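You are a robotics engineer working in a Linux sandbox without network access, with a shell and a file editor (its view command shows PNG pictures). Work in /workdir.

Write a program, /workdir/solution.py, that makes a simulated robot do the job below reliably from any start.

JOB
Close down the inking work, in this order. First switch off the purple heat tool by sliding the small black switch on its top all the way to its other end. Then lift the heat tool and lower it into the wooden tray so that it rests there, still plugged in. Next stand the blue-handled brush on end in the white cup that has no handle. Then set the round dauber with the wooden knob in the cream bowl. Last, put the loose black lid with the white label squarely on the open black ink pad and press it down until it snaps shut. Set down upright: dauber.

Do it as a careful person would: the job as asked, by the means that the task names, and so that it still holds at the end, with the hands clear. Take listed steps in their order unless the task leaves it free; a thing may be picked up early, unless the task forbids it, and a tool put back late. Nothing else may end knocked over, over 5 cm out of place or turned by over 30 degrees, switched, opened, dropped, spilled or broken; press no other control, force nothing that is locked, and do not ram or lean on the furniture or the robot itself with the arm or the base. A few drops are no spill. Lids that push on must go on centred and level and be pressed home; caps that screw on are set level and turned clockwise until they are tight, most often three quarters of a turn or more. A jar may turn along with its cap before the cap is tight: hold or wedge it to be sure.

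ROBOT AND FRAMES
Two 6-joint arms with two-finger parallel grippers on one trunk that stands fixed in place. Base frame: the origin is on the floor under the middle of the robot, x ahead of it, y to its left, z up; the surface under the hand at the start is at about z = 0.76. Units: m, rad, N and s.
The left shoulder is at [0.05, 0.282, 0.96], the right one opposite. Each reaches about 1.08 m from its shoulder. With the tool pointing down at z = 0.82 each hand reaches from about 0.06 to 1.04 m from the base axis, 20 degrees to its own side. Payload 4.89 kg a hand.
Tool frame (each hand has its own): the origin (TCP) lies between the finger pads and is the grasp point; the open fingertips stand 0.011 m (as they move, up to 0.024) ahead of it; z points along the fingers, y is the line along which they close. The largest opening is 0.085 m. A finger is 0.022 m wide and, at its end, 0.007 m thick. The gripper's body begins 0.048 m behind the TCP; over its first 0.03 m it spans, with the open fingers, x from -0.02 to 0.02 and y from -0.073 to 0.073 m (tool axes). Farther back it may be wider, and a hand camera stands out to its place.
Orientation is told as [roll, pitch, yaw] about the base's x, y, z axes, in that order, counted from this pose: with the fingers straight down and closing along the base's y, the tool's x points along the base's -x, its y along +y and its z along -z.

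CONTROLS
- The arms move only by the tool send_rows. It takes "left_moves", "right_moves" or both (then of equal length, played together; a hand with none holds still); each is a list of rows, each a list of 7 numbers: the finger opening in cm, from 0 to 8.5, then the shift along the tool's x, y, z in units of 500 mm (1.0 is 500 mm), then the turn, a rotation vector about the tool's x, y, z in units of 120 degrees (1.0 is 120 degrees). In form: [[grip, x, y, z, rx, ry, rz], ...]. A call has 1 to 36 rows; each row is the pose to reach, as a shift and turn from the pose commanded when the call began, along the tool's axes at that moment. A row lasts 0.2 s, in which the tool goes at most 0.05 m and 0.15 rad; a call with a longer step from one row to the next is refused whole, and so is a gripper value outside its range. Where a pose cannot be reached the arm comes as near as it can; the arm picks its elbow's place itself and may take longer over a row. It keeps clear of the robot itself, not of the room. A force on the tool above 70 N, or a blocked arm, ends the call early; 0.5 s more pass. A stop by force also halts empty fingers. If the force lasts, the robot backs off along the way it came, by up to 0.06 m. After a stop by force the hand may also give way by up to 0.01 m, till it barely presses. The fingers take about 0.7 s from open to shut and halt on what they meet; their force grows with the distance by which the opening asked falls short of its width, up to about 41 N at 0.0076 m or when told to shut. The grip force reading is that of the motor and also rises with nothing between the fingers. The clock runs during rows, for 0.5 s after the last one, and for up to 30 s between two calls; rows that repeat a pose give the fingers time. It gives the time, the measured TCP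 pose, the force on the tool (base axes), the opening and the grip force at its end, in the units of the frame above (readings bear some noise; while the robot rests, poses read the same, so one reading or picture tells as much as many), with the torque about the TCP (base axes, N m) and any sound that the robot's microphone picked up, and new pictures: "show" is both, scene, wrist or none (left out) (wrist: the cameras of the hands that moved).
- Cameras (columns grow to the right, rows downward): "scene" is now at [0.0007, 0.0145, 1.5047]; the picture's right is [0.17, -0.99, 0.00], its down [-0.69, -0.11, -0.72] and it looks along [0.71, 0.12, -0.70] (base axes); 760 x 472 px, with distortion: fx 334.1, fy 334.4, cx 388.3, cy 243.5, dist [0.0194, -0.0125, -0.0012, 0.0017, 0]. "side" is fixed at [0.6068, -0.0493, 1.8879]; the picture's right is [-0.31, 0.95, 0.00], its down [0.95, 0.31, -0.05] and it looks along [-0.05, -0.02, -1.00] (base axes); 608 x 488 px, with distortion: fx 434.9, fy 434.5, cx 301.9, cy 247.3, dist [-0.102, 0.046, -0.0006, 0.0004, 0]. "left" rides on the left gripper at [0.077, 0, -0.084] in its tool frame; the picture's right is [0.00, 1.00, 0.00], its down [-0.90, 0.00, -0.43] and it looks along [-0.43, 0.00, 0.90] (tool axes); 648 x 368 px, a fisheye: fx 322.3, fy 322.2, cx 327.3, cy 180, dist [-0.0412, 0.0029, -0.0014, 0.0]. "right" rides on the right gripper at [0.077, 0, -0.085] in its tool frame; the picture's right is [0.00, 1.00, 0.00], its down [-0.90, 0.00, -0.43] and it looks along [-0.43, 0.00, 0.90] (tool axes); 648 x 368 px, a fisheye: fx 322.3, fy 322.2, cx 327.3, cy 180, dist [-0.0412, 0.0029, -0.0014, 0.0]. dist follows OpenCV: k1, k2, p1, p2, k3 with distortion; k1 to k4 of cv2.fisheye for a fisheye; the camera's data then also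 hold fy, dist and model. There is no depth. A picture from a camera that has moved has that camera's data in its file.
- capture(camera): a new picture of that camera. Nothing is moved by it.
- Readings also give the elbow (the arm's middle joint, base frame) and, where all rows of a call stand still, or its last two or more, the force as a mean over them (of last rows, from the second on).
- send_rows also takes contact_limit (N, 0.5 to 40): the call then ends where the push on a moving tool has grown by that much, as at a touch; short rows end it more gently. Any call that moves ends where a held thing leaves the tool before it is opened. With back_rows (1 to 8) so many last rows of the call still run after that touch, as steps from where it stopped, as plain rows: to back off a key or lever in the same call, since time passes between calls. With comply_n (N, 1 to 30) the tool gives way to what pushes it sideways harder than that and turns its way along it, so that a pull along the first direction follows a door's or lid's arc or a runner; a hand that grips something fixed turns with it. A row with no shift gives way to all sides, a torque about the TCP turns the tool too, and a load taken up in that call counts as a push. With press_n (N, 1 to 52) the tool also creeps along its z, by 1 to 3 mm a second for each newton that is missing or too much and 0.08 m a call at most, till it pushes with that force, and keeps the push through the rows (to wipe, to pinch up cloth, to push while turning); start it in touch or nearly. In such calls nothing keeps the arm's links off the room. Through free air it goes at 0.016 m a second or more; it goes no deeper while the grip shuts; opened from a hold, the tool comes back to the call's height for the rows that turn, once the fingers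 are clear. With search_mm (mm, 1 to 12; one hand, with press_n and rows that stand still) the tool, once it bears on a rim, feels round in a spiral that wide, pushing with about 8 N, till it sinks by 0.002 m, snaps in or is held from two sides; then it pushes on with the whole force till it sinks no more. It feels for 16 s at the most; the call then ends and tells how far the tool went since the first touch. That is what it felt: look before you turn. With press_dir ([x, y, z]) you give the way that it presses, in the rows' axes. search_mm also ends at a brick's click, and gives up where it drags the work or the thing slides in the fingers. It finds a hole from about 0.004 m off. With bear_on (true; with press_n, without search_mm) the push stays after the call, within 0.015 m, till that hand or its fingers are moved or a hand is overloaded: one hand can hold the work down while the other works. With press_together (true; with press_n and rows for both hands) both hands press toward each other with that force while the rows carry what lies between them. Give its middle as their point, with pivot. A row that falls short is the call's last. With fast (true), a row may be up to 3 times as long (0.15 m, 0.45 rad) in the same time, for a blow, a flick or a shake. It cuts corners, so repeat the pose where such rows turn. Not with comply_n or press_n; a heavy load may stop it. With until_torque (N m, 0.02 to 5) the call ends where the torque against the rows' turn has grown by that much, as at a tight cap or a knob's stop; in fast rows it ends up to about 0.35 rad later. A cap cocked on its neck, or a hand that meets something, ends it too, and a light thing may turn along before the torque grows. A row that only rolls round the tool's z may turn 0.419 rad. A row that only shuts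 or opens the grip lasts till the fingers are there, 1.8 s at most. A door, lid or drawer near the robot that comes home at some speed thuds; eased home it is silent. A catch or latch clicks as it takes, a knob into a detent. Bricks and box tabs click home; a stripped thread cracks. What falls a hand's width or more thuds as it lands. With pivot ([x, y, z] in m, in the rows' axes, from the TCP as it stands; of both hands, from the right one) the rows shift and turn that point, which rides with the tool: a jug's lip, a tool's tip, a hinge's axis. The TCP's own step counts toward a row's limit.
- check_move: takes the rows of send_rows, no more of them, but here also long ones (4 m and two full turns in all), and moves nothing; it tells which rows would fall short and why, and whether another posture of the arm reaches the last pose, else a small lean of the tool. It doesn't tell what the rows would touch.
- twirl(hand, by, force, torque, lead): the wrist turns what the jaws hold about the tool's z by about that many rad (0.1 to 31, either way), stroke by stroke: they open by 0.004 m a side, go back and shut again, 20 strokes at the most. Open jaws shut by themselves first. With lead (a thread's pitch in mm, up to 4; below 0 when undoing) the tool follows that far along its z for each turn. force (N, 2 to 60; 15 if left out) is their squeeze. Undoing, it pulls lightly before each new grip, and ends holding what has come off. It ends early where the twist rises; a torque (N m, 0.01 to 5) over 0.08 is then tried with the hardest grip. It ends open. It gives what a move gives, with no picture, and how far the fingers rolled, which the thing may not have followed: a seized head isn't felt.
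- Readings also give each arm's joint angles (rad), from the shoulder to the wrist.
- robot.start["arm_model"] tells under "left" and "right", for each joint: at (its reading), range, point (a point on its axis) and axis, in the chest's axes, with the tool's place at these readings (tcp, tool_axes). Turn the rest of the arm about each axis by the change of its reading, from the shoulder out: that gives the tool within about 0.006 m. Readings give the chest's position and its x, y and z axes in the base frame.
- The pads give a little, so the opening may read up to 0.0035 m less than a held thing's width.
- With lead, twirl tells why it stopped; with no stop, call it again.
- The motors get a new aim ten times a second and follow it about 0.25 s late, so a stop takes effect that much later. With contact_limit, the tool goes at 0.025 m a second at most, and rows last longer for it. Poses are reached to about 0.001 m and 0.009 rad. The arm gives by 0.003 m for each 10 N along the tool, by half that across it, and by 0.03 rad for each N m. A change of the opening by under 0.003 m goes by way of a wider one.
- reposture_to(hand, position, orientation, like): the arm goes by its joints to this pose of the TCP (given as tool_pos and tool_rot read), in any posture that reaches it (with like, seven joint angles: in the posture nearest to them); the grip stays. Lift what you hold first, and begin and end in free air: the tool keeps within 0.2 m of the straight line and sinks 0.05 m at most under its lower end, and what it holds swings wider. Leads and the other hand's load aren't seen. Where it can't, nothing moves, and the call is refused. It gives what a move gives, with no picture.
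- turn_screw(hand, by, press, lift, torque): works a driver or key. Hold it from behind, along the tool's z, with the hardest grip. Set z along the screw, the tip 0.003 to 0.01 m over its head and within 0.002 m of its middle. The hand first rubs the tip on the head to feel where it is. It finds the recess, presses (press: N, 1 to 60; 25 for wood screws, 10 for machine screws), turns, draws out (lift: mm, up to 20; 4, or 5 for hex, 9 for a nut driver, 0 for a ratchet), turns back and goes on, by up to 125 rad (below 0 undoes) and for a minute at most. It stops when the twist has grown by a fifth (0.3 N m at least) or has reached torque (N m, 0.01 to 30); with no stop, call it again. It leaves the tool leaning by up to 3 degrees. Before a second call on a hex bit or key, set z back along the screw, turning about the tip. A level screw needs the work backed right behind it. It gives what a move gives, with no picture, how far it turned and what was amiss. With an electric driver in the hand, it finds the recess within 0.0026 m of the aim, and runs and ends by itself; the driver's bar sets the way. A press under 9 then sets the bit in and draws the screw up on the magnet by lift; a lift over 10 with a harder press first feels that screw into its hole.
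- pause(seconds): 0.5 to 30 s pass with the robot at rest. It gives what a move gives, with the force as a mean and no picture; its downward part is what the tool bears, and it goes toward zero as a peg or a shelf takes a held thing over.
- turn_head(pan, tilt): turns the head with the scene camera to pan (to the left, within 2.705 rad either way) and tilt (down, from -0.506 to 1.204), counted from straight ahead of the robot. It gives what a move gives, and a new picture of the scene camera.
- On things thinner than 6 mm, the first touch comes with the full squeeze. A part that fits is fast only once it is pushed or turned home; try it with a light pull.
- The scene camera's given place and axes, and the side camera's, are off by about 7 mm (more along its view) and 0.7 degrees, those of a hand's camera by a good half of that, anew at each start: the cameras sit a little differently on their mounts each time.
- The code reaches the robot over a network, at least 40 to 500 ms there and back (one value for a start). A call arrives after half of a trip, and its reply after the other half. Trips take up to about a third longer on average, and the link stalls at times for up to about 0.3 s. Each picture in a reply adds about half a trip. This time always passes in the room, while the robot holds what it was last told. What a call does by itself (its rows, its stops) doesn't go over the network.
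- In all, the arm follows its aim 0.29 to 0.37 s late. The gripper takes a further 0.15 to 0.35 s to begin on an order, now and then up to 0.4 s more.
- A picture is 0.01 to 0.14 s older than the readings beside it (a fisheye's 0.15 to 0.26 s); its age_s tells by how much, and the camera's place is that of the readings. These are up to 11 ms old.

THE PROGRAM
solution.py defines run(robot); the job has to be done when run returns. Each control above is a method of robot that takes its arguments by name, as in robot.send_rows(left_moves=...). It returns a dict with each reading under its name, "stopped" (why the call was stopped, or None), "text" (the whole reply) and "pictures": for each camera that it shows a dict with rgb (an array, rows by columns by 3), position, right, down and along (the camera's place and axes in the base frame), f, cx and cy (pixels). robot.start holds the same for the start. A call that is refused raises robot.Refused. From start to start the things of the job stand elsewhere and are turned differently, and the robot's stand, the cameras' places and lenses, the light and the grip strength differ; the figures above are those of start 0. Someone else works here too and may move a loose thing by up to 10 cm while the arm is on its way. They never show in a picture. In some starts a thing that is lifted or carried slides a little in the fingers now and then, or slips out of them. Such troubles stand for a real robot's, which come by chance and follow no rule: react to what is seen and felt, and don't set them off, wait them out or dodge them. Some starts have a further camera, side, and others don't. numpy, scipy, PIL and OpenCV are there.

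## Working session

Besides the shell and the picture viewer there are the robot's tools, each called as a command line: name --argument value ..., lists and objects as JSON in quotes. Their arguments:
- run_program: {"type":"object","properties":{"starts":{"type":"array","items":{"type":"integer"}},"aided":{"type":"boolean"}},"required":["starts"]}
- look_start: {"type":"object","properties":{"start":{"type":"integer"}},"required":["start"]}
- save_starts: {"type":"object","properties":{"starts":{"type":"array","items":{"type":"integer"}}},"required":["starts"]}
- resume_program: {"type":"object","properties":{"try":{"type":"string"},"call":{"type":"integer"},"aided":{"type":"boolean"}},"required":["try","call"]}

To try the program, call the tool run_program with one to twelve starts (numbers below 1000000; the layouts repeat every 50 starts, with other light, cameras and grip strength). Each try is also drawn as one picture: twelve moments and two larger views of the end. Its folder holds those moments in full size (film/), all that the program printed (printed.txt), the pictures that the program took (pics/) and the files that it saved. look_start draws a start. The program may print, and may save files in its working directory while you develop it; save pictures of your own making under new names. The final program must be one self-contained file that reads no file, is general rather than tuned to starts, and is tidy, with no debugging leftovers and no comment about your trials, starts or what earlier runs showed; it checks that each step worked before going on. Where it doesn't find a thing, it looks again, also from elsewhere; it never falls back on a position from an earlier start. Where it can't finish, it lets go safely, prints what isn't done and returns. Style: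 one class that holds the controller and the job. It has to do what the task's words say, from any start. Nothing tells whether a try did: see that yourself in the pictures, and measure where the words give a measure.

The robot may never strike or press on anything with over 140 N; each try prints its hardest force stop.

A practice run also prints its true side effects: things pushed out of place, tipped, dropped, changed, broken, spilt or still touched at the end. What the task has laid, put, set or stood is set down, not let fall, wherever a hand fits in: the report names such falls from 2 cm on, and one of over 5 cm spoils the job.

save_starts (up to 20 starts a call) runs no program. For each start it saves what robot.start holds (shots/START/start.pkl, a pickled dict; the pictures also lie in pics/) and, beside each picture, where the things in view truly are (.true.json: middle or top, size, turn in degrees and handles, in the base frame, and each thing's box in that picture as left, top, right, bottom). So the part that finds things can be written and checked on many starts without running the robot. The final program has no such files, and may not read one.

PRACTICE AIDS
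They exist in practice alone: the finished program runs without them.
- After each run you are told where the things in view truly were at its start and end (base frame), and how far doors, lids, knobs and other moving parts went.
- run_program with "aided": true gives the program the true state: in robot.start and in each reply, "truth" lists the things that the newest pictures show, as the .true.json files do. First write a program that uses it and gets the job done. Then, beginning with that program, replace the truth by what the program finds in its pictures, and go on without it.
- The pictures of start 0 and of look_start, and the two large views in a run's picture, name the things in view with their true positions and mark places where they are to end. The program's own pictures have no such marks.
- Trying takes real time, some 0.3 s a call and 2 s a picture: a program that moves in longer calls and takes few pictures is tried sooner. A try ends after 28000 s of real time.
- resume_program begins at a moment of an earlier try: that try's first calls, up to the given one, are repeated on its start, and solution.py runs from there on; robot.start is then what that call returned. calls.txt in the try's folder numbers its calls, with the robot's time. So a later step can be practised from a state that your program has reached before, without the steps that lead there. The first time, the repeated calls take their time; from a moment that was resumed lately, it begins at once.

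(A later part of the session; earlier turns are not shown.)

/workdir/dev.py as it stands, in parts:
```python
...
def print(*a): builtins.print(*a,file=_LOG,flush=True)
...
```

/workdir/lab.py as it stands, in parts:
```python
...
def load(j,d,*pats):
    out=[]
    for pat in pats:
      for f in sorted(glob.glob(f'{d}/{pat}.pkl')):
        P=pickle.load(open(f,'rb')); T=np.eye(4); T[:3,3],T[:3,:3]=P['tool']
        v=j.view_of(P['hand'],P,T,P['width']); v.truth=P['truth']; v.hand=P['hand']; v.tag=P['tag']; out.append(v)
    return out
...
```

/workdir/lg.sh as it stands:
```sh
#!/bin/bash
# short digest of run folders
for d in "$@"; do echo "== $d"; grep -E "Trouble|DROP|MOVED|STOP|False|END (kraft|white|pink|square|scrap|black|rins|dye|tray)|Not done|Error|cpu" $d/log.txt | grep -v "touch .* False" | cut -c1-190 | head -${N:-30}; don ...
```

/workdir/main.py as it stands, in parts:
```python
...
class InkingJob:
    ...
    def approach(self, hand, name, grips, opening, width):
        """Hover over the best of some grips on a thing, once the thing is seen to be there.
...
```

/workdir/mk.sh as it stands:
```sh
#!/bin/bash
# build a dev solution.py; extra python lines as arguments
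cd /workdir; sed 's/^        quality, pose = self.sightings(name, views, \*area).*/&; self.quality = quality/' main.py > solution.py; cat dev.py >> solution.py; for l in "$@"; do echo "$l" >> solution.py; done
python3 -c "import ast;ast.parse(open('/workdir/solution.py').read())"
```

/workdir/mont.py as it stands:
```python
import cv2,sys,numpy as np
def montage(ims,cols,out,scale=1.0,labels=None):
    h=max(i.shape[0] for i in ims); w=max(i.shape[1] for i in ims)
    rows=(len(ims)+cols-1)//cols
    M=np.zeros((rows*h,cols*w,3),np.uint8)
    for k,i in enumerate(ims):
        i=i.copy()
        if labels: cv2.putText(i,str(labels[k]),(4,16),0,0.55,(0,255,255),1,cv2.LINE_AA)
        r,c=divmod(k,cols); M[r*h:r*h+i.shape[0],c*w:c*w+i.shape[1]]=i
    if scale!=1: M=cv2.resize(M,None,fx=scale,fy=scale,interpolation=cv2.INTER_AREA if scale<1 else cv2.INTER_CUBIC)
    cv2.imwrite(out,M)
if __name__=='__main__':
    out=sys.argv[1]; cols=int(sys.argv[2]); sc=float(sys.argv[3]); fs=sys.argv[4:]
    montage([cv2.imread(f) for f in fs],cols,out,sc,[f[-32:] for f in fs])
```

```bash
cd /workdir && cp main.py main_v6.py && ./mk.sh
```

```text
(no output)
```

run_program --starts '[224,225,226,227,228,229,362,369]' --aided true

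```text
start 224: the program ran to its end; ended at 428 s after 261 calls; force stops 0; side effects: none; picture: runs/040_start224/film.png
truly, at the start (base frame, m): heat tool switch middle [0.749, -0.273, 0.82], slid to 0.012 (shut 0.0, open 0.012); heat tool middle [0.748, -0.272, 0.788], turned -77.0 degrees; tray for finished cards middle [0.477, -0.178, 0.772], turned -19.0 degrees; wash brush middle [0.413, 0.257, 0.765], turned -116.0 degrees; rinsing cup middle [0.35, 0.014, 0.8], turned -82.0 degrees; ink dauber middle [0.76, 0.191, 0.814], turned -90.0 degrees; dye bowl middle [0.406, 0.435, 0.782], turned 112.0 degrees; black ink pad middle [0.76, 0.191, 0.771], turned -74.0 degrees; square acrylic block middle [0.652, 0.178, 0.77], turned -77.0 degrees; long lettering stamp middle [0.652, 0.178, 0.764], turned 103.0 degrees; white tag middle [0.64, -0.26, 0.76], turned -96.0 degrees; kraft backing card middle [0.635, -0.4, 0.76], turned -86.0 degrees; pink ledger card middle [0.716, 0.383, 0.763], turned -82.0 degrees; small monogram stamp middle [0.828, 0.151, 0.764], turned -106.0 degrees; heat tool cord middle [0.567, -0.447, 0.765]; heat tool plug middle [0.795, -0.473, 0.835], turned 180.0 degrees
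truly, at the end (base frame, m): heat tool switch middle [0.483, -0.18, 0.826], slid to -0.0 (shut 0.0, open 0.012); heat tool middle [0.471, -0.175, 0.794], turned -19.0 degrees; tray for finished cards middle [0.477, -0.178, 0.772], turned -19.0 degrees; wash brush middle [0.37, -0.007, 0.849], turned -44.0 degrees; rinsing cup middle [0.35, 0.014, 0.8], turned -82.0 degrees; ink dauber middle [0.407, 0.436, 0.802], turned -94.0 degrees; dye bowl middle [0.406, 0.435, 0.782], turned 112.0 degrees; black ink pad middle [0.758, 0.191, 0.771], turned -73.0 degrees; heat tool cord middle [0.53, -0.418, 0.765]; kraft backing card middle [0.635, -0.401, 0.76], turned -86.0 degrees
truly, parts that move: heat tool switch slides from 0 (shut) to 12 (open) mm: 12 at the start, -0 to 12 on the way, -0 at the end

start 225: the program ran to its end; ended at 406 s after 223 calls; force stops 0; side effects: none; picture: runs/040_start225/film.png
truly, at the start (base frame, m): heat tool switch middle [0.744, -0.215, 0.82], slid to 0.012 (shut 0.0, open 0.012); heat tool middle [0.744, -0.216, 0.788], turned 86.0 degrees; tray for finished cards middle [0.489, -0.166, 0.772], turned 162.0 degrees; wash brush middle [0.415, 0.058, 0.765], turned -59.0 degrees; rinsing cup middle [0.601, 0.005, 0.8], turned 58.0 degrees; ink dauber middle [0.81, 0.191, 0.814], turned -90.0 degrees; dye bowl middle [0.537, 0.216, 0.782], turned 79.0 degrees; black ink pad middle [0.81, 0.191, 0.771], turned -74.0 degrees; square acrylic block middle [0.702, 0.178, 0.77], turned -77.0 degrees; long lettering stamp middle [0.702, 0.178, 0.764], turned 103.0 degrees; white tag middle [0.69, -0.26, 0.76], turned -96.0 degrees; heat tool cord middle [0.664, -0.356, 0.765]; kraft backing card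 middle [0.685, -0.4, 0.76], turned -86.0 degrees; pink ledger card middle [0.766, 0.383, 0.763], turned -82.0 degrees; ink pad lid middle [0.72, -0.04, 0.766], turned -90.0 degrees; scrap paper sheet middle [0.806, 0.422, 0.763]
truly, at the end (base frame, m): heat tool switch middle [0.495, -0.167, 0.826], slid to 0.0 (shut 0.0, open 0.012); heat tool middle [0.482, -0.163, 0.794], turned -18.0 degrees; tray for finished cards middle [0.488, -0.166, 0.772], turned 162.0 degrees; wash brush middle [0.581, -0.016, 0.848], turned -129.0 degrees; rinsing cup middle [0.601, 0.005, 0.8], turned 58.0 degrees; ink dauber middle [0.537, 0.216, 0.802], turned -90.0 degrees; dye bowl middle [0.537, 0.216, 0.782], turned 79.0 degrees; black ink pad middle [0.811, 0.191, 0.771], turned -74.0 degrees; heat tool cord middle [0.543, -0.441, 0.765]
truly, parts that move: heat tool switch slides from 0 (shut) to 12 (open) mm: 12 at the start, -0 to 12 on the way, 0 at the end

start 226: the program ran to its end; ended at 492 s after 243 calls; force stops 0; side effects: none; picture: runs/040_start226/film.png
truly, at the start (base frame, m): heat tool switch middle [0.843, -0.318, 0.82], slid to 0.012 (shut 0.0, open 0.012); heat tool middle [0.844, -0.317, 0.788], turned -163.0 degrees; tray for finished cards middle [0.624, -0.109, 0.772], turned 79.0 degrees; wash brush middle [0.454, 0.017, 0.765], turned -103.0 degrees; rinsing cup middle [0.623, 0.09, 0.8], turned -25.0 degrees; ink dauber middle [0.86, 0.191, 0.814], turned -90.0 degrees; dye bowl middle [0.545, 0.42, 0.782], turned -66.0 degrees; black ink pad middle [0.86, 0.191, 0.771], turned -74.0 degrees; square acrylic block middle [0.752, 0.178, 0.77], turned -77.0 degrees; heat tool cord middle [0.607, -0.441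, 0.765]; long lettering stamp middle [0.752, 0.178, 0.764], turned 103.0 degrees; white tag middle [0.74, -0.26, 0.76], turned -96.0 degrees; kraft backing card middle [0.735, -0.4, 0.76], turned -86.0 degrees; heat tool plug middle [0.895, -0.473, 0.835], turned 180.0 degrees; ink pad lid middle [0.77, -0.04, 0.766], turned -90.0 degrees; pink ledger card middle [0.816, 0.383, 0.763], turned -82.0 degrees
truly, at the end (base frame, m): heat tool switch middle [0.623, -0.11, 0.828], slid to 0.0 (shut 0.0, open 0.012); heat tool middle [0.625, -0.097, 0.796], turned -101.0 degrees; tray for finished cards middle [0.624, -0.107, 0.772], turned 79.0 degrees; wash brush middle [0.645, 0.101, 0.838], turned 24.0 degrees; rinsing cup middle [0.623, 0.09, 0.8], turned -25.0 degrees; ink dauber middle [0.547, 0.421, 0.802], turned -90.0 degrees; dye bowl middle [0.545, 0.42, 0.782], turned -66.0 degrees; black ink pad middle [0.86, 0.192, 0.771], turned -74.0 degrees; heat tool cord middle [0.595, -0.416, 0.766]
truly, parts that move: heat tool switch slides from 0 (shut) to 12 (open) mm: 12 at the start, -0 to 12 on the way, 0 at the end

start 227: the program ran to its end; ended at 472 s after 252 calls; force stops 0; side effects: none; picture: runs/040_start227/film.png
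truly, at the start (base frame, m): heat tool switch middle [0.834, -0.356, 0.82], slid to 0.012 (shut 0.0, open 0.012); heat tool middle [0.835, -0.357, 0.788], turned 167.0 degrees; tray for finished cards middle [0.58, -0.219, 0.773], turned -172.0 degrees; wash brush middle [0.525, 0.046, 0.765], turned 92.0 degrees; rinsing cup middle [0.645, 0.066, 0.8], turned -7.0 degrees; ink dauber middle [0.81, 0.191, 0.814], turned -90.0 degrees; dye bowl middle [0.465, 0.312, 0.782], turned 34.0 degrees; black ink pad middle [0.81, 0.191, 0.771], turned -74.0 degrees; white tag middle [0.69, -0.26, 0.76], turned -96.0 degrees; kraft backing card middle [0.685, -0.4, 0.76], turned -86.0 degrees; heat tool plug middle [0.845, -0.473, 0.835], turned 180.0 degrees; heat tool cord middle [0.564, -0.429, 0.765]; ink pad lid middle [0.72, -0.04, 0.766], turned -90.0 degrees; wooden stamp middle [0.9, -0.145, 0.772], turned -10.0 degrees; task lamp plug middle [0.955, -0.473, 0.835], turned 180.0 degrees; paste pot lid middle [0.97, -0.235, 0.788], turned -90.0 degrees
truly, at the end (base frame, m): heat tool switch middle [0.577, -0.218, 0.828], slid to 0.0 (shut 0.0, open 0.012); heat tool middle [0.59, -0.216, 0.796], turned -171.0 degrees; tray for finished cards middle [0.58, -0.219, 0.773], turned -172.0 degrees; wash brush middle [0.646, 0.095, 0.848], turned 87.0 degrees; rinsing cup middle [0.645, 0.066, 0.8], turned -7.0 degrees; ink dauber middle [0.464, 0.312, 0.802], turned -90.0 degrees; dye bowl middle [0.465, 0.312, 0.782], turned 34.0 degrees; black ink pad middle [0.809, 0.191, 0.771], turned -74.0 degrees; heat tool cord middle [0.493, -0.442, 0.761]
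truly, parts that move: heat tool switch slides from 0 (shut) to 12 (open) mm: 12 at the start, -0 to 12 on the way, 0 at the end

start 228: the program ran to its end; ended at 707 s after 416 calls; force stops 0; side effects: none; picture: runs/040_start228/film.png
truly, at the start (base frame, m): heat tool switch middle [0.874, -0.366, 0.82], slid to 0.012 (shut 0.0, open 0.012); heat tool middle [0.874, -0.366, 0.788], turned 46.0 degrees; tray for finished cards middle [0.574, -0.226, 0.772], turned 146.0 degrees; wash brush middle [0.514, 0.114, 0.765], turned 159.0 degrees; rinsing cup middle [0.569, -0.032, 0.8], turned -77.0 degrees; ink dauber middle [0.859, 0.141, 0.814], turned -90.0 degrees; dye bowl middle [0.635, 0.292, 0.782], turned -28.0 degrees; black ink pad middle [0.859, 0.141, 0.771], turned -74.0 degrees; square acrylic block middle [0.752, 0.129, 0.77], turned -77.0 degrees; long lettering stamp middle [0.752, 0.129, 0.764], turned 103.0 degrees; pink ledger card middle [0.815, 0.333, 0.763], turned -82.0 degrees; ink pad lid middle [0.77, -0.09, 0.766], turned -90.0 degrees; scrap paper sheet middle [0.855, 0.372, 0.763]; white tag middle [0.74, -0.31, 0.76], turned -96.0 degrees; small monogram stamp middle [0.928, 0.101, 0.764], turned -106.0 degrees; kraft backing card middle [0.735, -0.45, 0.76], turned -86.0 degrees
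truly, at the end (base frame, m): heat tool switch middle [0.602, -0.249, 0.826], slid to -0.0 (shut 0.0, open 0.012); heat tool middle [0.59, -0.244, 0.794], turned -27.0 degrees; tray for finished cards middle [0.597, -0.246, 0.772], turned 150.0 degrees; wash brush middle [0.582, -0.051, 0.838], turned 125.0 degrees; rinsing cup middle [0.568, -0.032, 0.8], turned -78.0 degrees; ink dauber middle [0.637, 0.291, 0.802], turned -90.0 degrees; dye bowl middle [0.635, 0.292, 0.782], turned -28.0 degrees; black ink pad middle [0.86, 0.14, 0.771], turned -74.0 degrees; heat tool cord middle [0.649, -0.512, 0.765]
truly, parts that move: heat tool switch slides from 0 (shut) to 12 (open) mm: 12 at the start, -0 to 12 on the way, -0 at the end

start 229: the program ran to its end; ended at 384 s after 228 calls; force stops 0; side effects: none; picture: runs/040_start229/film.png
truly, at the start (base frame, m): heat tool switch middle [0.745, -0.22, 0.82], slid to 0.012 (shut 0.0, open 0.012); heat tool middle [0.745, -0.221, 0.788], turned 87.0 degrees; tray for finished cards middle [0.459, -0.193, 0.772], turned 12.0 degrees; wash brush middle [0.418, 0.179, 0.765], turned 92.0 degrees; rinsing cup middle [0.529, 0.158, 0.8], turned 179.0 degrees; ink dauber middle [0.76, 0.191, 0.814], turned -90.0 degrees; dye bowl middle [0.494, 0.429, 0.782], turned -94.0 degrees; black ink pad middle [0.76, 0.191, 0.771], turned -74.0 degrees; white tag middle [0.64, -0.26, 0.76], turned -96.0 degrees; heat tool cord middle [0.637, -0.353, 0.766]; square acrylic block middle [0.652, 0.178, 0.77], turned -77.0 degrees; ink pad lid middle [0.67, -0.04, 0.766], turned -90.0 degrees; kraft backing card middle [0.635, -0.4, 0.76], turned -86.0 degrees; long lettering stamp middle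 [0.652, 0.178, 0.764], turned 103.0 degrees; heat tool plug middle [0.795, -0.473, 0.835], turned 180.0 degrees; wooden stamp middle [0.85, -0.145, 0.772], turned -10.0 degrees
truly, at the end (base frame, m): heat tool switch middle [0.464, -0.193, 0.826], slid to 0.0 (shut 0.0, open 0.012); heat tool middle [0.451, -0.196, 0.794], turned 13.0 degrees; tray for finished cards middle [0.458, -0.194, 0.772], turned 12.0 degrees; wash brush middle [0.557, 0.15, 0.848], turned -14.0 degrees; rinsing cup middle [0.529, 0.158, 0.8], turned 179.0 degrees; ink dauber middle [0.494, 0.429, 0.802], turned -93.0 degrees; dye bowl middle [0.494, 0.429, 0.782], turned -93.0 degrees; black ink pad middle [0.759, 0.19, 0.771], turned -73.0 degrees; heat tool cord middle [0.517, -0.421, 0.766]; kraft backing card middle [0.635, -0.4, 0.76], turned -86.0 degrees
truly, parts that move: heat tool switch slides from 0 (shut) to 12 (open) mm: 12 at the start, -0 to 12 on the way, 0 at the end

start 362: the program ran to its end; ended at 425 s after 253 calls; force stops 0; side effects: none; picture: runs/040_start362/film.png
truly, at the start (base frame, m): heat tool switch middle [0.76, -0.326, 0.82], slid to 0.012 (shut 0.0, open 0.012); heat tool middle [0.76, -0.325, 0.788], turned -102.0 degrees; tray for finished cards middle [0.486, -0.184, 0.772], turned -14.0 degrees; wash brush middle [0.45, 0.189, 0.765], turned 10.0 degrees; rinsing cup middle [0.583, 0.032, 0.8], turned -96.0 degrees; ink dauber middle [0.81, 0.191, 0.814], turned -90.0 degrees; dye bowl middle [0.586, 0.38, 0.782], turned -22.0 degrees; black ink pad middle [0.81, 0.191, 0.771], turned -74.0 degrees; square acrylic block middle [0.702, 0.178, 0.77], turned -77.0 degrees; long lettering stamp middle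 [0.702, 0.178, 0.764], turned 103.0 degrees; white tag middle [0.69, -0.26, 0.76], turned -96.0 degrees; ink pad lid middle [0.72, -0.04, 0.766], turned -90.0 degrees; kraft backing card middle [0.685, -0.4, 0.76], turned -86.0 degrees; pink ledger card middle [0.766, 0.383, 0.763], turned -82.0 degrees; heat tool cord middle [0.59, -0.466, 0.765]
truly, at the end (base frame, m): heat tool switch middle [0.49, -0.179, 0.828], slid to 0.0 (shut 0.0, open 0.012); heat tool middle [0.477, -0.179, 0.796], turned -15.0 degrees; tray for finished cards middle [0.486, -0.184, 0.772], turned -14.0 degrees; wash brush middle [0.596, 0.053, 0.838], turned 60.0 degrees; rinsing cup middle [0.583, 0.032, 0.8], turned -96.0 degrees; ink dauber middle [0.585, 0.38, 0.802], turned -90.0 degrees; dye bowl middle [0.586, 0.38, 0.782], turned -22.0 degrees; black ink pad middle [0.811, 0.19, 0.771], turned -73.0 degrees; heat tool cord middle [0.577, -0.378, 0.765]
truly, parts that move: heat tool switch slides from 0 (shut) to 12 (open) mm: 12 at the start, -0 to 12 on the way, 0 at the end

start 369: the program ran to its end; ended at 439 s after 265 calls; force stops 0; side effects: none; picture: runs/040_start369/film.png
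truly, at the start (base frame, m): heat tool switch middle [0.764, -0.273, 0.82], slid to 0.012 (shut 0.0, open 0.012); heat tool middle [0.763, -0.272, 0.788], turned -72.0 degrees; tray for finished cards middle [0.529, -0.14, 0.772], turned 1.0 degrees; wash brush middle [0.402, 0.083, 0.765], turned -99.0 degrees; rinsing cup middle [0.582, 0.319, 0.8], turned -17.0 degrees; ink dauber middle [0.809, 0.241, 0.814], turned -90.0 degrees; dye bowl middle [0.599, 0.45, 0.782], turned -163.0 degrees; black ink pad middle [0.809, 0.241, 0.771], turned -74.0 degrees; white tag middle [0.69, -0.21, 0.76], turned -96.0 degrees; kraft backing card middle [0.685, -0.35, 0.76], turned -86.0 degrees; square acrylic block middle [0.702, 0.229, 0.77], turned -77.0 degrees; ink pad lid middle [0.72, 0.01, 0.766], turned -90.0 degrees; heat tool cord middle [0.608, -0.408, 0.765]; long lettering stamp middle [0.702, 0.229, 0.764], turned 103.0 degrees
truly, at the end (base frame, m): heat tool switch middle [0.524, -0.138, 0.827], slid to 0.0 (shut 0.0, open 0.012); heat tool middle [0.537, -0.14, 0.795], turned -179.0 degrees; tray for finished cards middle [0.529, -0.14, 0.772], turned 1.0 degrees; wash brush middle [0.608, 0.306, 0.848], turned -33.0 degrees; rinsing cup middle [0.582, 0.319, 0.8], turned -17.0 degrees; ink dauber middle [0.598, 0.45, 0.802], turned -90.0 degrees; dye bowl middle [0.599, 0.45, 0.782], turned -163.0 degrees; black ink pad middle [0.809, 0.241, 0.771], turned -73.0 degrees; heat tool cord middle [0.482, -0.307, 0.764]
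truly, parts that move: heat tool switch slides from 0 (shut) to 12 (open) mm: 12 at the start, -0 to 12 on the way, 0 at the end
```

```bash
cd /workdir && N=24 ./lg.sh runs/040_start*; grep -n "STEP\|RESULT\|TWIST\|ROLL" runs/040_start228/log.txt
```

```text
== runs/040_start224
   STOP stopped in row 4 (left hand): the held thing left the tool; the commanded pose is now the measured one
Trouble: the lid slipped out of the fingers.
   46 c208 close_pad-approach track lid False 0.22 err [ -3.8  -3.6 -14.5] 74.3 tilt 9
Trouble: the lid was not seen at its place.
cpu 21 t 427.5 pics 60
== runs/040_start225
cpu 21 t 406.0 pics 52
== runs/040_start226
   MOVED wash brush [0.454, 0.017, 0.765] -103.0 -> [0.468, -0.046, 0.765] -104.0 9
   29 c125 pick-descend track brush False 0.05 err [-12.8  65.3   0. ] 1.0 tilt 9
Trouble: the brush was not seen at its place.
cpu 19 t 491.5 pics 57
== runs/040_start227
Trouble: the brush slipped out of the fingers.
   31 c139 stand_brush-approach track brush False 0.06 err [ 0.4 31.4  0. ] -95.1 tilt 9
Trouble: the brush was not seen at its place.
cpu 20 t 471.6 pics 59
== runs/040_start228
   MOVED kraft backing card [0.735, -0.45, 0.76] -86.0 -> [0.578, -0.422, 0.76] -62.0 0
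   MOVED wash brush [0.514, 0.114, 0.765] 159.0 -> [0.55, 0.044, 0.765] 161.0 18
   29 c123 pick-descend track brush False 0.05 err [-43.1  69.2   0. ] 1.6 tilt 9
Trouble: the brush was not seen at its place.
Trouble: something is in the way.
Trouble: something is in the way.
Trouble: something is in the way.
Trouble: something is in the way.
Trouble: something is in the way.
Trouble: something is in the way.
Trouble: something is in the way.
Trouble: something is in the way.
Trouble: something is in the way.
Trouble: something is in the way.
   94 c374 are_papers_home-survey track card False 0.06 err [152.8 -17.9   0. ] -22.3 tilt 0
   MOVED kraft backing card [0.574, -0.428, 0.76] -62.0 -> [0.67, -0.439, 0.76] -76.0 0
   MOVED heat tool [0.569, -0.224, 0.794] -31.0 -> [0.586, -0.24, 0.794] -27.0 0
   MOVED tray for finished cards [0.575, -0.227, 0.772] 146.0 -> [0.593, -0.243, 0.772] 150.0 0
   MOVED kraft backing card [0.67, -0.439, 0.76] -76.0 -> [0.688, -0.44, 0.76] -78.0 0
   press False [-3.0, 1.5, 5.2] [-0.3 -0.  -0.3] 0.02
   MOVED heat tool [0.586, -0.24, 0.794] -27.0 -> [0.59, -0.244, 0.794] -27.0 3
   MOVED tray for finished cards [0.593, -0.243, 0.772] 150.0 -> [0.597, -0.246, 0.772] 150.0 0
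   99 c395 are_papers_home-survey track card False 0.16 err [55.  11.5  0. ] -3.9 tilt 0
   MOVED kraft backing card [0.688, -0.44, 0.76] -78.0 -> [0.719, -0.443, 0.76] -85.0 0
== runs/040_start229
cpu 21 t 383.7 pics 52
== runs/040_start362
cpu 20 t 425.4 pics 53
== runs/040_start369
   33 c163 set_down-set_down track cup False 0.29 err [ 4.1 -0.7  0. ] 0.0 tilt 0
Trouble: the cup was not seen at its place.
cpu 20 t 439.4 pics 58
9:STEP switch_off call 40 t 73.5
20:RESULT switch_off True
21:STEP stow_tool call 59 t 113.5
23:   ROLL 0 err [ 0.  -1.4 -0.4] 0.2 tilt 0
34:   TWIST 0.008 spin -0.7
39:   ROLL 0 err [ 2.4 -0.   0. ] -0.1 tilt 3
43:RESULT stow_tool True
44:STEP stand_brush call 117 t 214.7
108:RESULT stand_brush True
109:STEP set_dauber call 301 t 511.0
120:RESULT set_dauber True
121:STEP close_pad call 329 t 549.5
132:RESULT close_pad True
133:STEP slide_papers_back call 362 t 599.1
156:RESULT slide_papers_back True
```

```bash
cd /workdir && sed -n 44,160p runs/040_start228/log.txt | cut -c1-170; ls runs/040_start228/*.pkl | sed 's/.*\///' | tr '\n' ' '; cat pk.py
```

```text
STEP stand_brush call 117 t 214.7
   28 c120 stand_brush-approach track brush True 1.0 err [-0.8  0.2  0. ] 0.4 tilt 1
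   MOVED wash brush [0.514, 0.114, 0.765] 159.0 -> [0.55, 0.044, 0.765] 161.0 18
   29 c123 pick-descend track brush False 0.05 err [-43.1  69.2   0. ] 1.6 tilt 9
   32 c133 find_near-look_at find brush True 0.99 err [-0.5  0.2  0. ] 0.1 tilt 9
Trouble: the brush was not seen at its place.
   34 c140 is_in_cup-look_at track cup True 0.96 err [ 0.6 -0.2  0. ] 0.0 tilt 0
   34 c140 is_in_cup-look_at best brush 0.37 err [ 12.4 -40.7  83.2] 23.3 tilt 9
   35 c143 stand_brush-approach track brush True 1.0 err [-1.5  0.4  0. ] 0.1 tilt 9
Trouble: something is in the way.
   37 c151 is_in_cup-look_at track cup True 0.96 err [-0.1 -0.2  0. ] 0.0 tilt 0
   37 c151 is_in_cup-look_at best brush 0.55 err [ 23.2 -36.7  66.9] 27.8 tilt 9
   38 c154 stand_brush-approach track brush True 1.0 err [-1.3  0.3  0. ] 0.1 tilt 9
   39 c157 pick-descend track brush True 1.0 err [-1.5  0.3  0. ] 0.1 tilt 9
Trouble: something is in the way.
   41 c165 is_in_cup-look_at track cup True 0.96 err [-0.2 -0.4  0. ] 0.0 tilt 0
   41 c165 is_in_cup-look_at best brush 0.5 err [ 19.4 -36.1  68.3] 25.6 tilt 9
   42 c168 stand_brush-approach track brush True 0.98 err [-1.3  0.5  0. ] 0.1 tilt 9
   43 c171 pick-descend track brush True 1.0 err [-1.5  0.4  0. ] 0.1 tilt 9
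Trouble: something is in the way.
   45 c179 is_in_cup-look_at track cup True 0.96 err [-0.3 -0.4  0. ] 0.0 tilt 0
   45 c179 is_in_cup-look_at best brush 0.52 err [ 22.6 -37.6  68.6] 27.8 tilt 9
   46 c182 stand_brush-approach track brush True 1.0 err [-1.2  0.4  0. ] 0.1 tilt 9
Trouble: something is in the way.
   48 c190 is_in_cup-look_at track cup True 0.97 err [-0.1 -0.3  0. ] 0.0 tilt 0
   48 c190 is_in_cup-look_at best brush 0.46 err [ 21.4 -38.2  71.2] 27.5 tilt 9
   49 c193 stand_brush-approach track brush True 0.99 err [-1.2  0.4  0. ] 0.1 tilt 9
   50 c196 pick-descend track brush True 1.0 err [-1.5  0.4  0. ] 0.1 tilt 9
Trouble: something is in the way.
   52 c204 is_in_cup-look_at track cup True 0.95 err [-0.2 -0.3  0. ] 0.0 tilt 0
   52 c204 is_in_cup-look_at best brush 0.51 err [ 22.4 -36.9  67.3] 27.3 tilt 9
   53 c207 stand_brush-approach track brush True 0.98 err [-1.7  0.5  0. ] 0.1 tilt 9
   54 c210 pick-descend track brush True 0.99 err [-1.2  0.4  0. ] 0.0 tilt 9
Trouble: something is in the way.
   56 c218 is_in_cup-look_at track cup True 0.96 err [-0.2 -0.3  0. ] 0.0 tilt 0
   56 c218 is_in_cup-look_at best brush 0.48 err [ 20.  -36.2  68.2] 25.8 tilt 9
   57 c221 stand_brush-approach track brush True 1.0 err [-1.5  0.5  0. ] 0.1 tilt 9
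Trouble: something is in the way.
   59 c229 is_in_cup-look_at track cup True 0.96 err [-0.2 -0.4  0. ] 0.0 tilt 0
   59 c229 is_in_cup-look_at best brush 0.51 err [ 23.3 -37.7  68.1] 28.2 tilt 9
   60 c232 stand_brush-approach track brush True 0.99 err [-1.5  0.4  0. ] 0.1 tilt 9
   61 c235 pick-descend track brush True 1.0 err [-1.4  0.   0. ] 0.2 tilt 9
Trouble: something is in the way.
   63 c243 is_in_cup-look_at track cup True 0.96 err [ 0.3 -0.4  0. ] 0.0 tilt 0
   63 c243 is_in_cup-look_at best brush 0.43 err [ 17.8 -37.7  72.7] 25.8 tilt 9
   64 c246 stand_brush-approach track brush True 1.0 err [-1.1  0.3  0. ] 0.1 tilt 9
Trouble: something is in the way.
   66 c254 is_in_cup-look_at track cup True 0.96 err [ 0.2 -0.2  0. ] 0.0 tilt 0
   66 c254 is_in_cup-look_at best brush 0.46 err [ 18.5 -36.2  69. ] 25.5 tilt 9
   67 c257 stand_brush-approach track brush True 0.99 err [-1.3  0.7  0. ] 0.1 tilt 9
   68 c260 pick-descend track brush True 1.0 err [-1.3  0.5  0. ] 0.0 tilt 9
Trouble: something is in the way.
   70 c268 is_in_cup-look_at track cup True 0.96 err [ 0.1 -0.4  0. ] 0.0 tilt 0
   70 c268 is_in_cup-look_at best brush 0.46 err [ 21.1 -38.6  71.6] 27.2 tilt 9
   71 c271 stand_brush-approach track brush True 0.99 err [-1.6  0.7  0. ] 0.1 tilt 9
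   72 c274 pick-descend track brush True 1.0 err [-1.3  0.6  0. ] 0.0 tilt 9
   73 c277 pick-descend track brush True 0.96 err [-1.4  0.5  0. ] 0.0 tilt 9
   74 c286 stand_brush-look_at load brush  err [-0.5  1.  -0.7] -0.0 tilt 27 w 17.7
   74 c286 stand_brush-look_at track cup True 1.0 err [ 0.1 -0.2  0. ] 0.0 tilt 0
   75 c292 set_down-set_down load brush  err [ 0.1  0.4 -1.1] -1.5 tilt 74 w 17.7
   75 c292 set_down-set_down track cup True 1.0 err [ 0.5 -0.7  0. ] 0.0 tilt 0
   touch 0.4 True
   77 c301 is_in_cup-look_at track cup True 0.93 err [ 0.  -0.3  0. ] 0.0 tilt 0
   77 c301 is_in_cup-look_at best brush 0.87 err [-0.4  0.6 -1.1] -1.0 tilt 54
RESULT stand_brush True
STEP set_dauber call 301 t 511.0
   78 c304 set_dauber-approach track dauber True 0.83 err [ 0.1 -0.8  0.1] 0.0 tilt 0
   79 c307 pick-descend track dauber True 0.65 err [-0.9 -0.5  0.1] 0.0 tilt 0
   80 c310 pick-descend track dauber True 0.66 err [-0.9 -0.5  0.1] 0.0 tilt 0
   81 c318 set_dauber-bring load dauber  err [-1.6 -0.7 -0.8] 0.0 tilt 1 w 33.2
   81 c318 set_dauber-bring track bowl True 1.0 err [-0.1 -0.2 -0.5] 0.0 tilt 0
   82 c322 set_down-set_down load dauber  err [-1.7 -0.6 -0.5] 0.0 tilt 1 w 33.2
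   82 c322 set_down-set_down track bowl True 0.77 err [-0.3  0.1 -0.5] 0.0 tilt 0
   touch -0.1 True
   83 c329 is_in_bowl-look_at track bowl True 1.0 err [-0.1 -0.2 -0.5] 0.0 tilt 0
   83 c329 is_in_bowl-look_at best dauber 0.72 err [1.1 0.4 0. ] 0.0 tilt 0
RESULT set_dauber True
STEP close_pad call 329 t 549.5
   84 c332 close_pad-look_at track pad True 0.8 err [ 1.  -0.8 -0.5] 0.9 tilt 0
   85 c335 close_pad-approach track lid True 0.93 err [0.  0.1 0.5] -0.0 tilt 0
   86 c338 pick-descend track lid True 0.93 err [-0.2  0.1  0.5] -0.1 tilt 0
   87 c341 pick-descend track lid True 0.66 err [-0.4  0.2  0.5] -0.1 tilt 0
   88 c347 close_pad-bring load lid 0.95 err [-0.  -0.4 -1.6] -0.4 tilt 0 w 69.4
   88 c347 close_pad-bring track pad True 0.93 err [ 1.1 -0.9 -0.5] -0.5 tilt 0
   89 c351 safely-close_pad load lid 0.86 err [ 0.1 -0.4 -1.5] 0.6 tilt 0 w 69.4
   touch 0.2 True
   heard: snap
   90 c361 safely-is_shut track lid True 0.79 err [ 0.1  0.  -0. ] 0.4 tilt 0
RESULT close_pad True
STEP slide_papers_back call 362 t 599.1
   94 c374 are_papers_home-survey track card False 0.06 err [152.8 -17.9   0. ] -22.3 tilt 0
   94 c374 are_papers_home-survey find card True 0.86 err [0.4 2.6 0. ] 0.4 tilt 0
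   94 c374 are_papers_home-survey track tag True 0.92 err [ 1.1  0.3 -1.2] -0.2 tilt 0
   95 c377 slide_papers_back-look_at track card True 0.96 err [0.1 0.4 0. ] -0.0 tilt 0
   touch 0.2 True
   MOVED kraft backing card [0.574, -0.428, 0.76] -62.0 -> [0.67, -0.439, 0.76] -76.0 0
   MOVED heat tool [0.569, -0.224, 0.794] -31.0 -> [0.586, -0.24, 0.794] -27.0 0
   MOVED tray for finished cards [0.575, -0.227, 0.772] 146.0 -> [0.593, -0.243, 0.772] 150.0 0
   MOVED kraft backing card [0.67, -0.439, 0.76] -76.0 -> [0.688, -0.44, 0.76] -78.0 0
   press False [-3.0, 1.5, 5.2] [-0.3 -0.  -0.3] 0.02
   MOVED heat tool [0.586, -0.24, 0.794] -27.0 -> [0.59, -0.244, 0.794] -27.0 3
   MOVED tray for finished cards [0.593, -0.243, 0.772] 150.0 -> [0.597, -0.246, 0.772] 150.0 0
   99 c395 are_papers_home-survey track card False 0.16 err [55.  11.5  0. ] -3.9 tilt 0
   99 c395 are_papers_home-survey find card True 0.91 err [0.6 3.  0. ] -0.3 tilt 0
   99 c395 are_papers_home-survey track tag True 0.86 err [ 1.3  0.8 -1.2] -0.0 tilt 0
   100 c398 slide_papers_back-look_at track card True 0.93 err [0.6 0.8 0. ] -0.1 tilt 0
   touch 0.4 True
   MOVED kraft backing card [0.688, -0.44, 0.76] -78.0 -> [0.719, -0.443, 0.76] -85.0 0
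   press False [-2.5, 0.4, 4.8] [-0.5 -0.3 -0.3] 0.02
   104 c415 are_papers_home-survey track card False 0.75 err [0.2 2.3 0. ] -0.4 tilt 0
   104 c415 are_papers_home-survey find card True 0.81 err [0.1 2.1 0. ] -0.8 tilt 0
   104 c415 are_papers_home-survey track tag True 0.85 err [ 1.4  0.6 -1.2] 0.1 tilt 0
RESULT slide_papers_back True
END heat tool switch moved 296 turned 0 [0.602, -0.249, 0.826] None -0.0
END heat tool moved 309 turned 73 [0.59, -0.244, 0.794] 2 
END tray for finished cards moved 30 turned 4 [0.597, -0.246, 0.772] 0 
END wash brush moved 193 turned 34 [0.582, -0.051, 0.838] 54 
00_prepare-survey.pkl 01_prepare-survey.pkl 02_prepare-survey.pkl 03_prepare-survey.pkl 04_prepare-look_at.pkl 05_prepare-look_at.pkl 06_prepare-survey.pkl 07_prepare-survey.pkl 08_prepare-survey.pkl 09_prepare-survey.pkl 100_slide_papers_back-look_at.pkl 101_are_papers_home-survey.pkl 102_are_papers_home-survey.pkl 103_are_papers_home-survey.pkl 104_are_papers_home-survey.pkl 10_prepare-look_at.pkl 11_prepare-look_at.pkl 12_switch_off-approach.pkl 13_safely-switch_off.pkl 14_switch_off-descend.pkl 15_switch_off-descend.pkl 16_safely-is_switched_off.pkl 17_lift_tool-survey.pkl 18_lift_tool-survey.pkl 19_lift_tool-survey.pkl 20_lift_tool-survey.pkl 21_lift_tool-approach.pkl 22_pick-descend.pkl 23_pick-descend.pkl 24_stow_tool-bring.pkl 25_set_down-set_down.pkl 26_is_in_tray-look_at.pkl 27_is_in_tray-look_at.pkl 28_stand_brush-approach.pkl 29_pick-descend.pkl 30_find_near-look_at.pkl 31_find_near-look_at.pkl 32_find_near-look_at.pkl 33_is_in_cup-look_at.pkl 34_is_in_cup-look_at.pkl 35_stand_brush-approach.pkl 36_is_in_cup-look_at.pkl 37_is_in_cup-look_at.pkl 38_stand_brush-approach.pkl 39_pick-descend.pkl 40_is_in_cup-look_at.pkl 41_is_in_cup-look_at.pkl 42_stand_brush-approach.pkl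 43_pick-descend.pkl 44_is_in_cup-look_at.pkl 45_is_in_cup-look_at.pkl 46_stand_brush-approach.pkl 47_is_in_cup-look_at.pkl 48_is_in_cup-look_at.pkl 49_stand_brush-approach.pkl 50_pick-descend.pkl 51_is_in_cup-look_at.pkl 52_is_in_cup-look_at.pkl 53_stand_brush-approach.pkl 54_pick-descend.pkl 55_is_in_cup-look_at.pkl 56_is_in_cup-look_at.pkl 57_stand_brush-approach.pkl 58_is_in_cup-look_at.pkl 59_is_in_cup-look_at.pkl 60_stand_brush-approach.pkl 61_pick-descend.pkl 62_is_in_cup-look_at.pkl 63_is_in_cup-look_at.pkl 64_stand_brush-approach.pkl 65_is_in_cup-look_at.pkl 66_is_in_cup-look_at.pkl 67_stand_brush-approach.pkl 68_pick-descend.pkl 69_is_in_cup-look_at.pkl 70_is_in_cup-look_at.pkl 71_stand_brush-approach.pkl 72_pick-descend.pkl 73_pick-descend.pkl 74_stand_brush-look_at.pkl 75_set_down-set_down.pkl 76_is_in_cup-look_at.pkl 77_is_in_cup-look_at.pkl 78_set_dauber-approach.pkl 79_pick-descend.pkl 80_pick-descend.pkl 81_set_dauber-bring.pkl 82_set_down-set_down.pkl 83_is_in_bowl-look_at.pkl 84_close_pad-look_at.pkl 85_close_pad-approach.pkl 86_pick-descend.pkl 87_pick-descend.pkl 88_close_pad-bring.pkl 89_safely-close_pad.pkl 90_safely-is_shut.pkl 91_are_papers_home-survey.pkl 92_are_papers_home-survey.pkl 93_are_papers_home-survey.pkl 94_are_papers_home-survey.pkl 95_slide_papers_back-look_at.pkl 96_are_papers_home-survey.pkl 97_are_papers_home-survey.pkl 98_are_papers_home-survey.pkl 99_are_papers_home-survey.pkl import sys,pickle,cv2
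from mont import montage
out=sys.argv[1]; cols=int(sys.argv[2]); sc=float(sys.argv[3]); fs=sys.argv[4:]
montage([pickle.load(open(f,'rb'))['rgb'][...,::-1].copy() for f in fs],cols,out,sc,[f[-32:] for f in fs])
```

View /workdir/runs/040_start228/film.png

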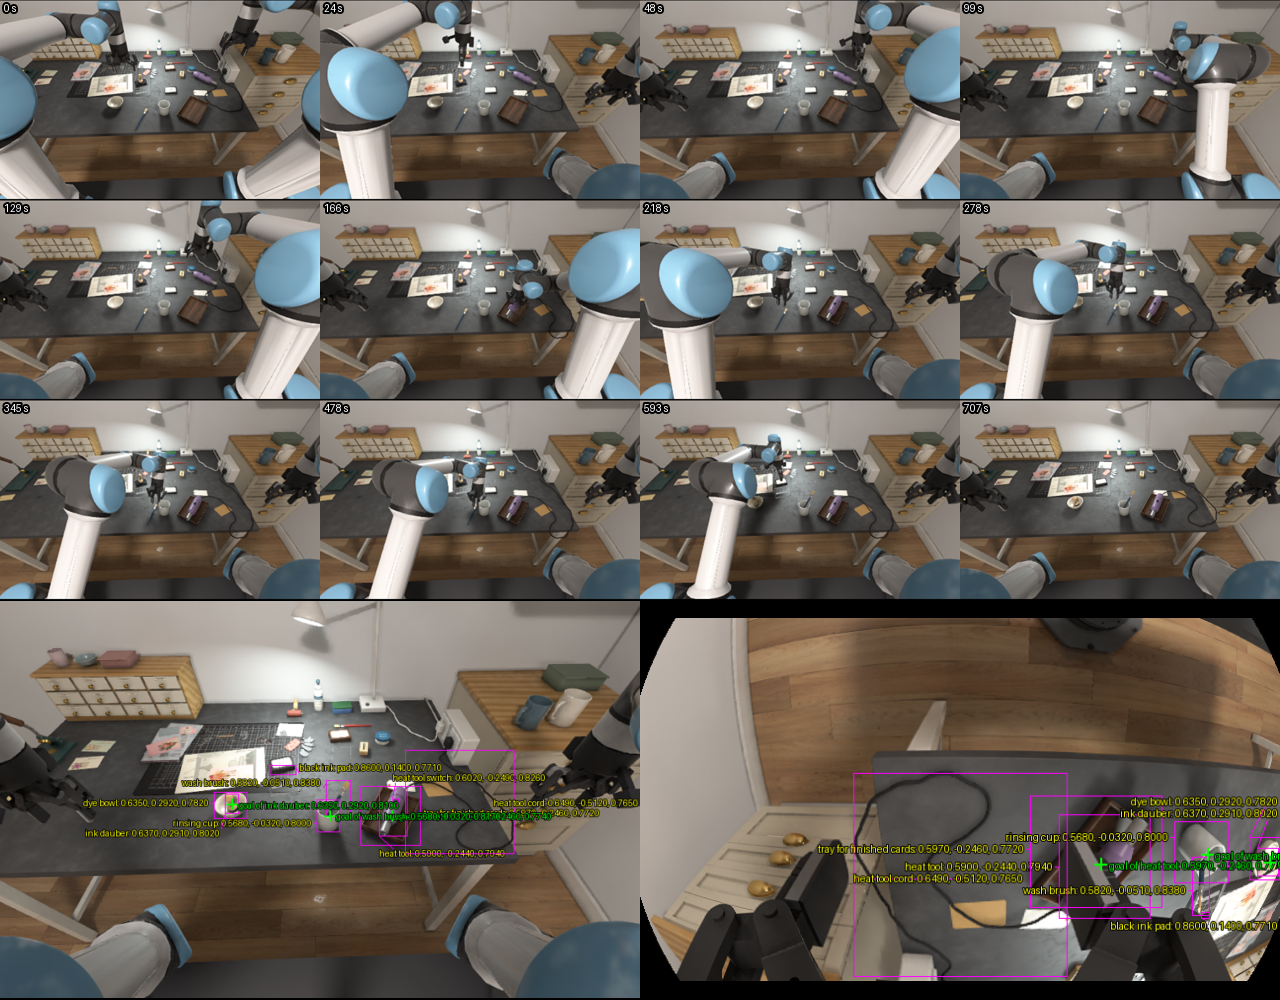

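```bash
cd /workdir && R=runs/040_start228; python3 pk.py v/a.png 2 1.0 $R/34_*.pkl $R/35_*.pkl $R/39_*.pkl $R/73_*.pkl $R/95_*.pkl $R/100_*.pkl; python3 - <<'E'
import pickle,glob,numpy as np
from scipy.spatial.transform import Rotation as R
np.set_printoptions(precision=3,suppress=True)
for f in sorted(glob.glob('/workdir/runs/040_start228/[3-7]?_stand_brush-approach.pkl')):
    P=pickle.load(open(f,'rb')); print(f[-30:],P['tool'][0],P['tool'][1][:,2],P['tool'][1][:,0])
print(P['at']['brush'],P['at']['cup'])
E
grep -n "contact\|stopp" $R/calls.txt | head -5; sed -n 140,148p $R/calls.txt | cut -c1-200
```

```text
28/35_stand_brush-approach.pkl [0.585 0.034 0.888] [-0.404  0.133 -0.905] [-0.855  0.296  0.425]
28/38_stand_brush-approach.pkl [0.602 0.027 0.888] [-0.406  0.13  -0.905] [-0.856  0.293  0.426]
28/42_stand_brush-approach.pkl [0.617 0.023 0.889] [-0.406  0.136 -0.903] [-0.855  0.291  0.429]
28/46_stand_brush-approach.pkl [0.582 0.033 0.887] [-0.406  0.136 -0.904] [-0.857  0.287  0.428]
28/49_stand_brush-approach.pkl [0.617 0.022 0.887] [-0.402  0.136 -0.906] [-0.857  0.293  0.424]
28/53_stand_brush-approach.pkl [0.602 0.028 0.888] [-0.403  0.137 -0.905] [-0.858  0.287  0.426]
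28/57_stand_brush-approach.pkl [0.583 0.033 0.888] [-0.402  0.14  -0.905] [-0.856  0.293  0.426]
28/60_stand_brush-approach.pkl [0.617 0.023 0.889] [-0.402  0.14  -0.905] [-0.858  0.288  0.426]
28/64_stand_brush-approach.pkl [0.584 0.034 0.888] [-0.398  0.141 -0.906] [-0.858  0.292  0.422]
28/67_stand_brush-approach.pkl [0.602 0.027 0.888] [-0.397  0.138 -0.907] [-0.858  0.294  0.421]
28/71_stand_brush-approach.pkl [0.617 0.022 0.889] [-0.411  0.135 -0.902] [-0.854  0.289  0.432]
[[-0.946 -0.325  0.     0.55 ]
 [ 0.325 -0.946  0.     0.046]
 [ 0.     0.     1.     0.765]
 [ 0.     0.     0.     1.   ]] [[ 1.     0.     0.     0.568]
 [ 0.     1.     0.    -0.032]
 [ 0.     0.     1.     0.76 ]
 [ 0.     0.     0.     1.   ]]
140 252.6 s capture
141 259.1 s send_rows
142 260.2 s send_rows
143 260.3 s capture
144 263.8 s send_rows
145 265.2 s send_rows
146 267.1 s send_rows
147 268.2 s send_rows
148 268.5 s capture
```

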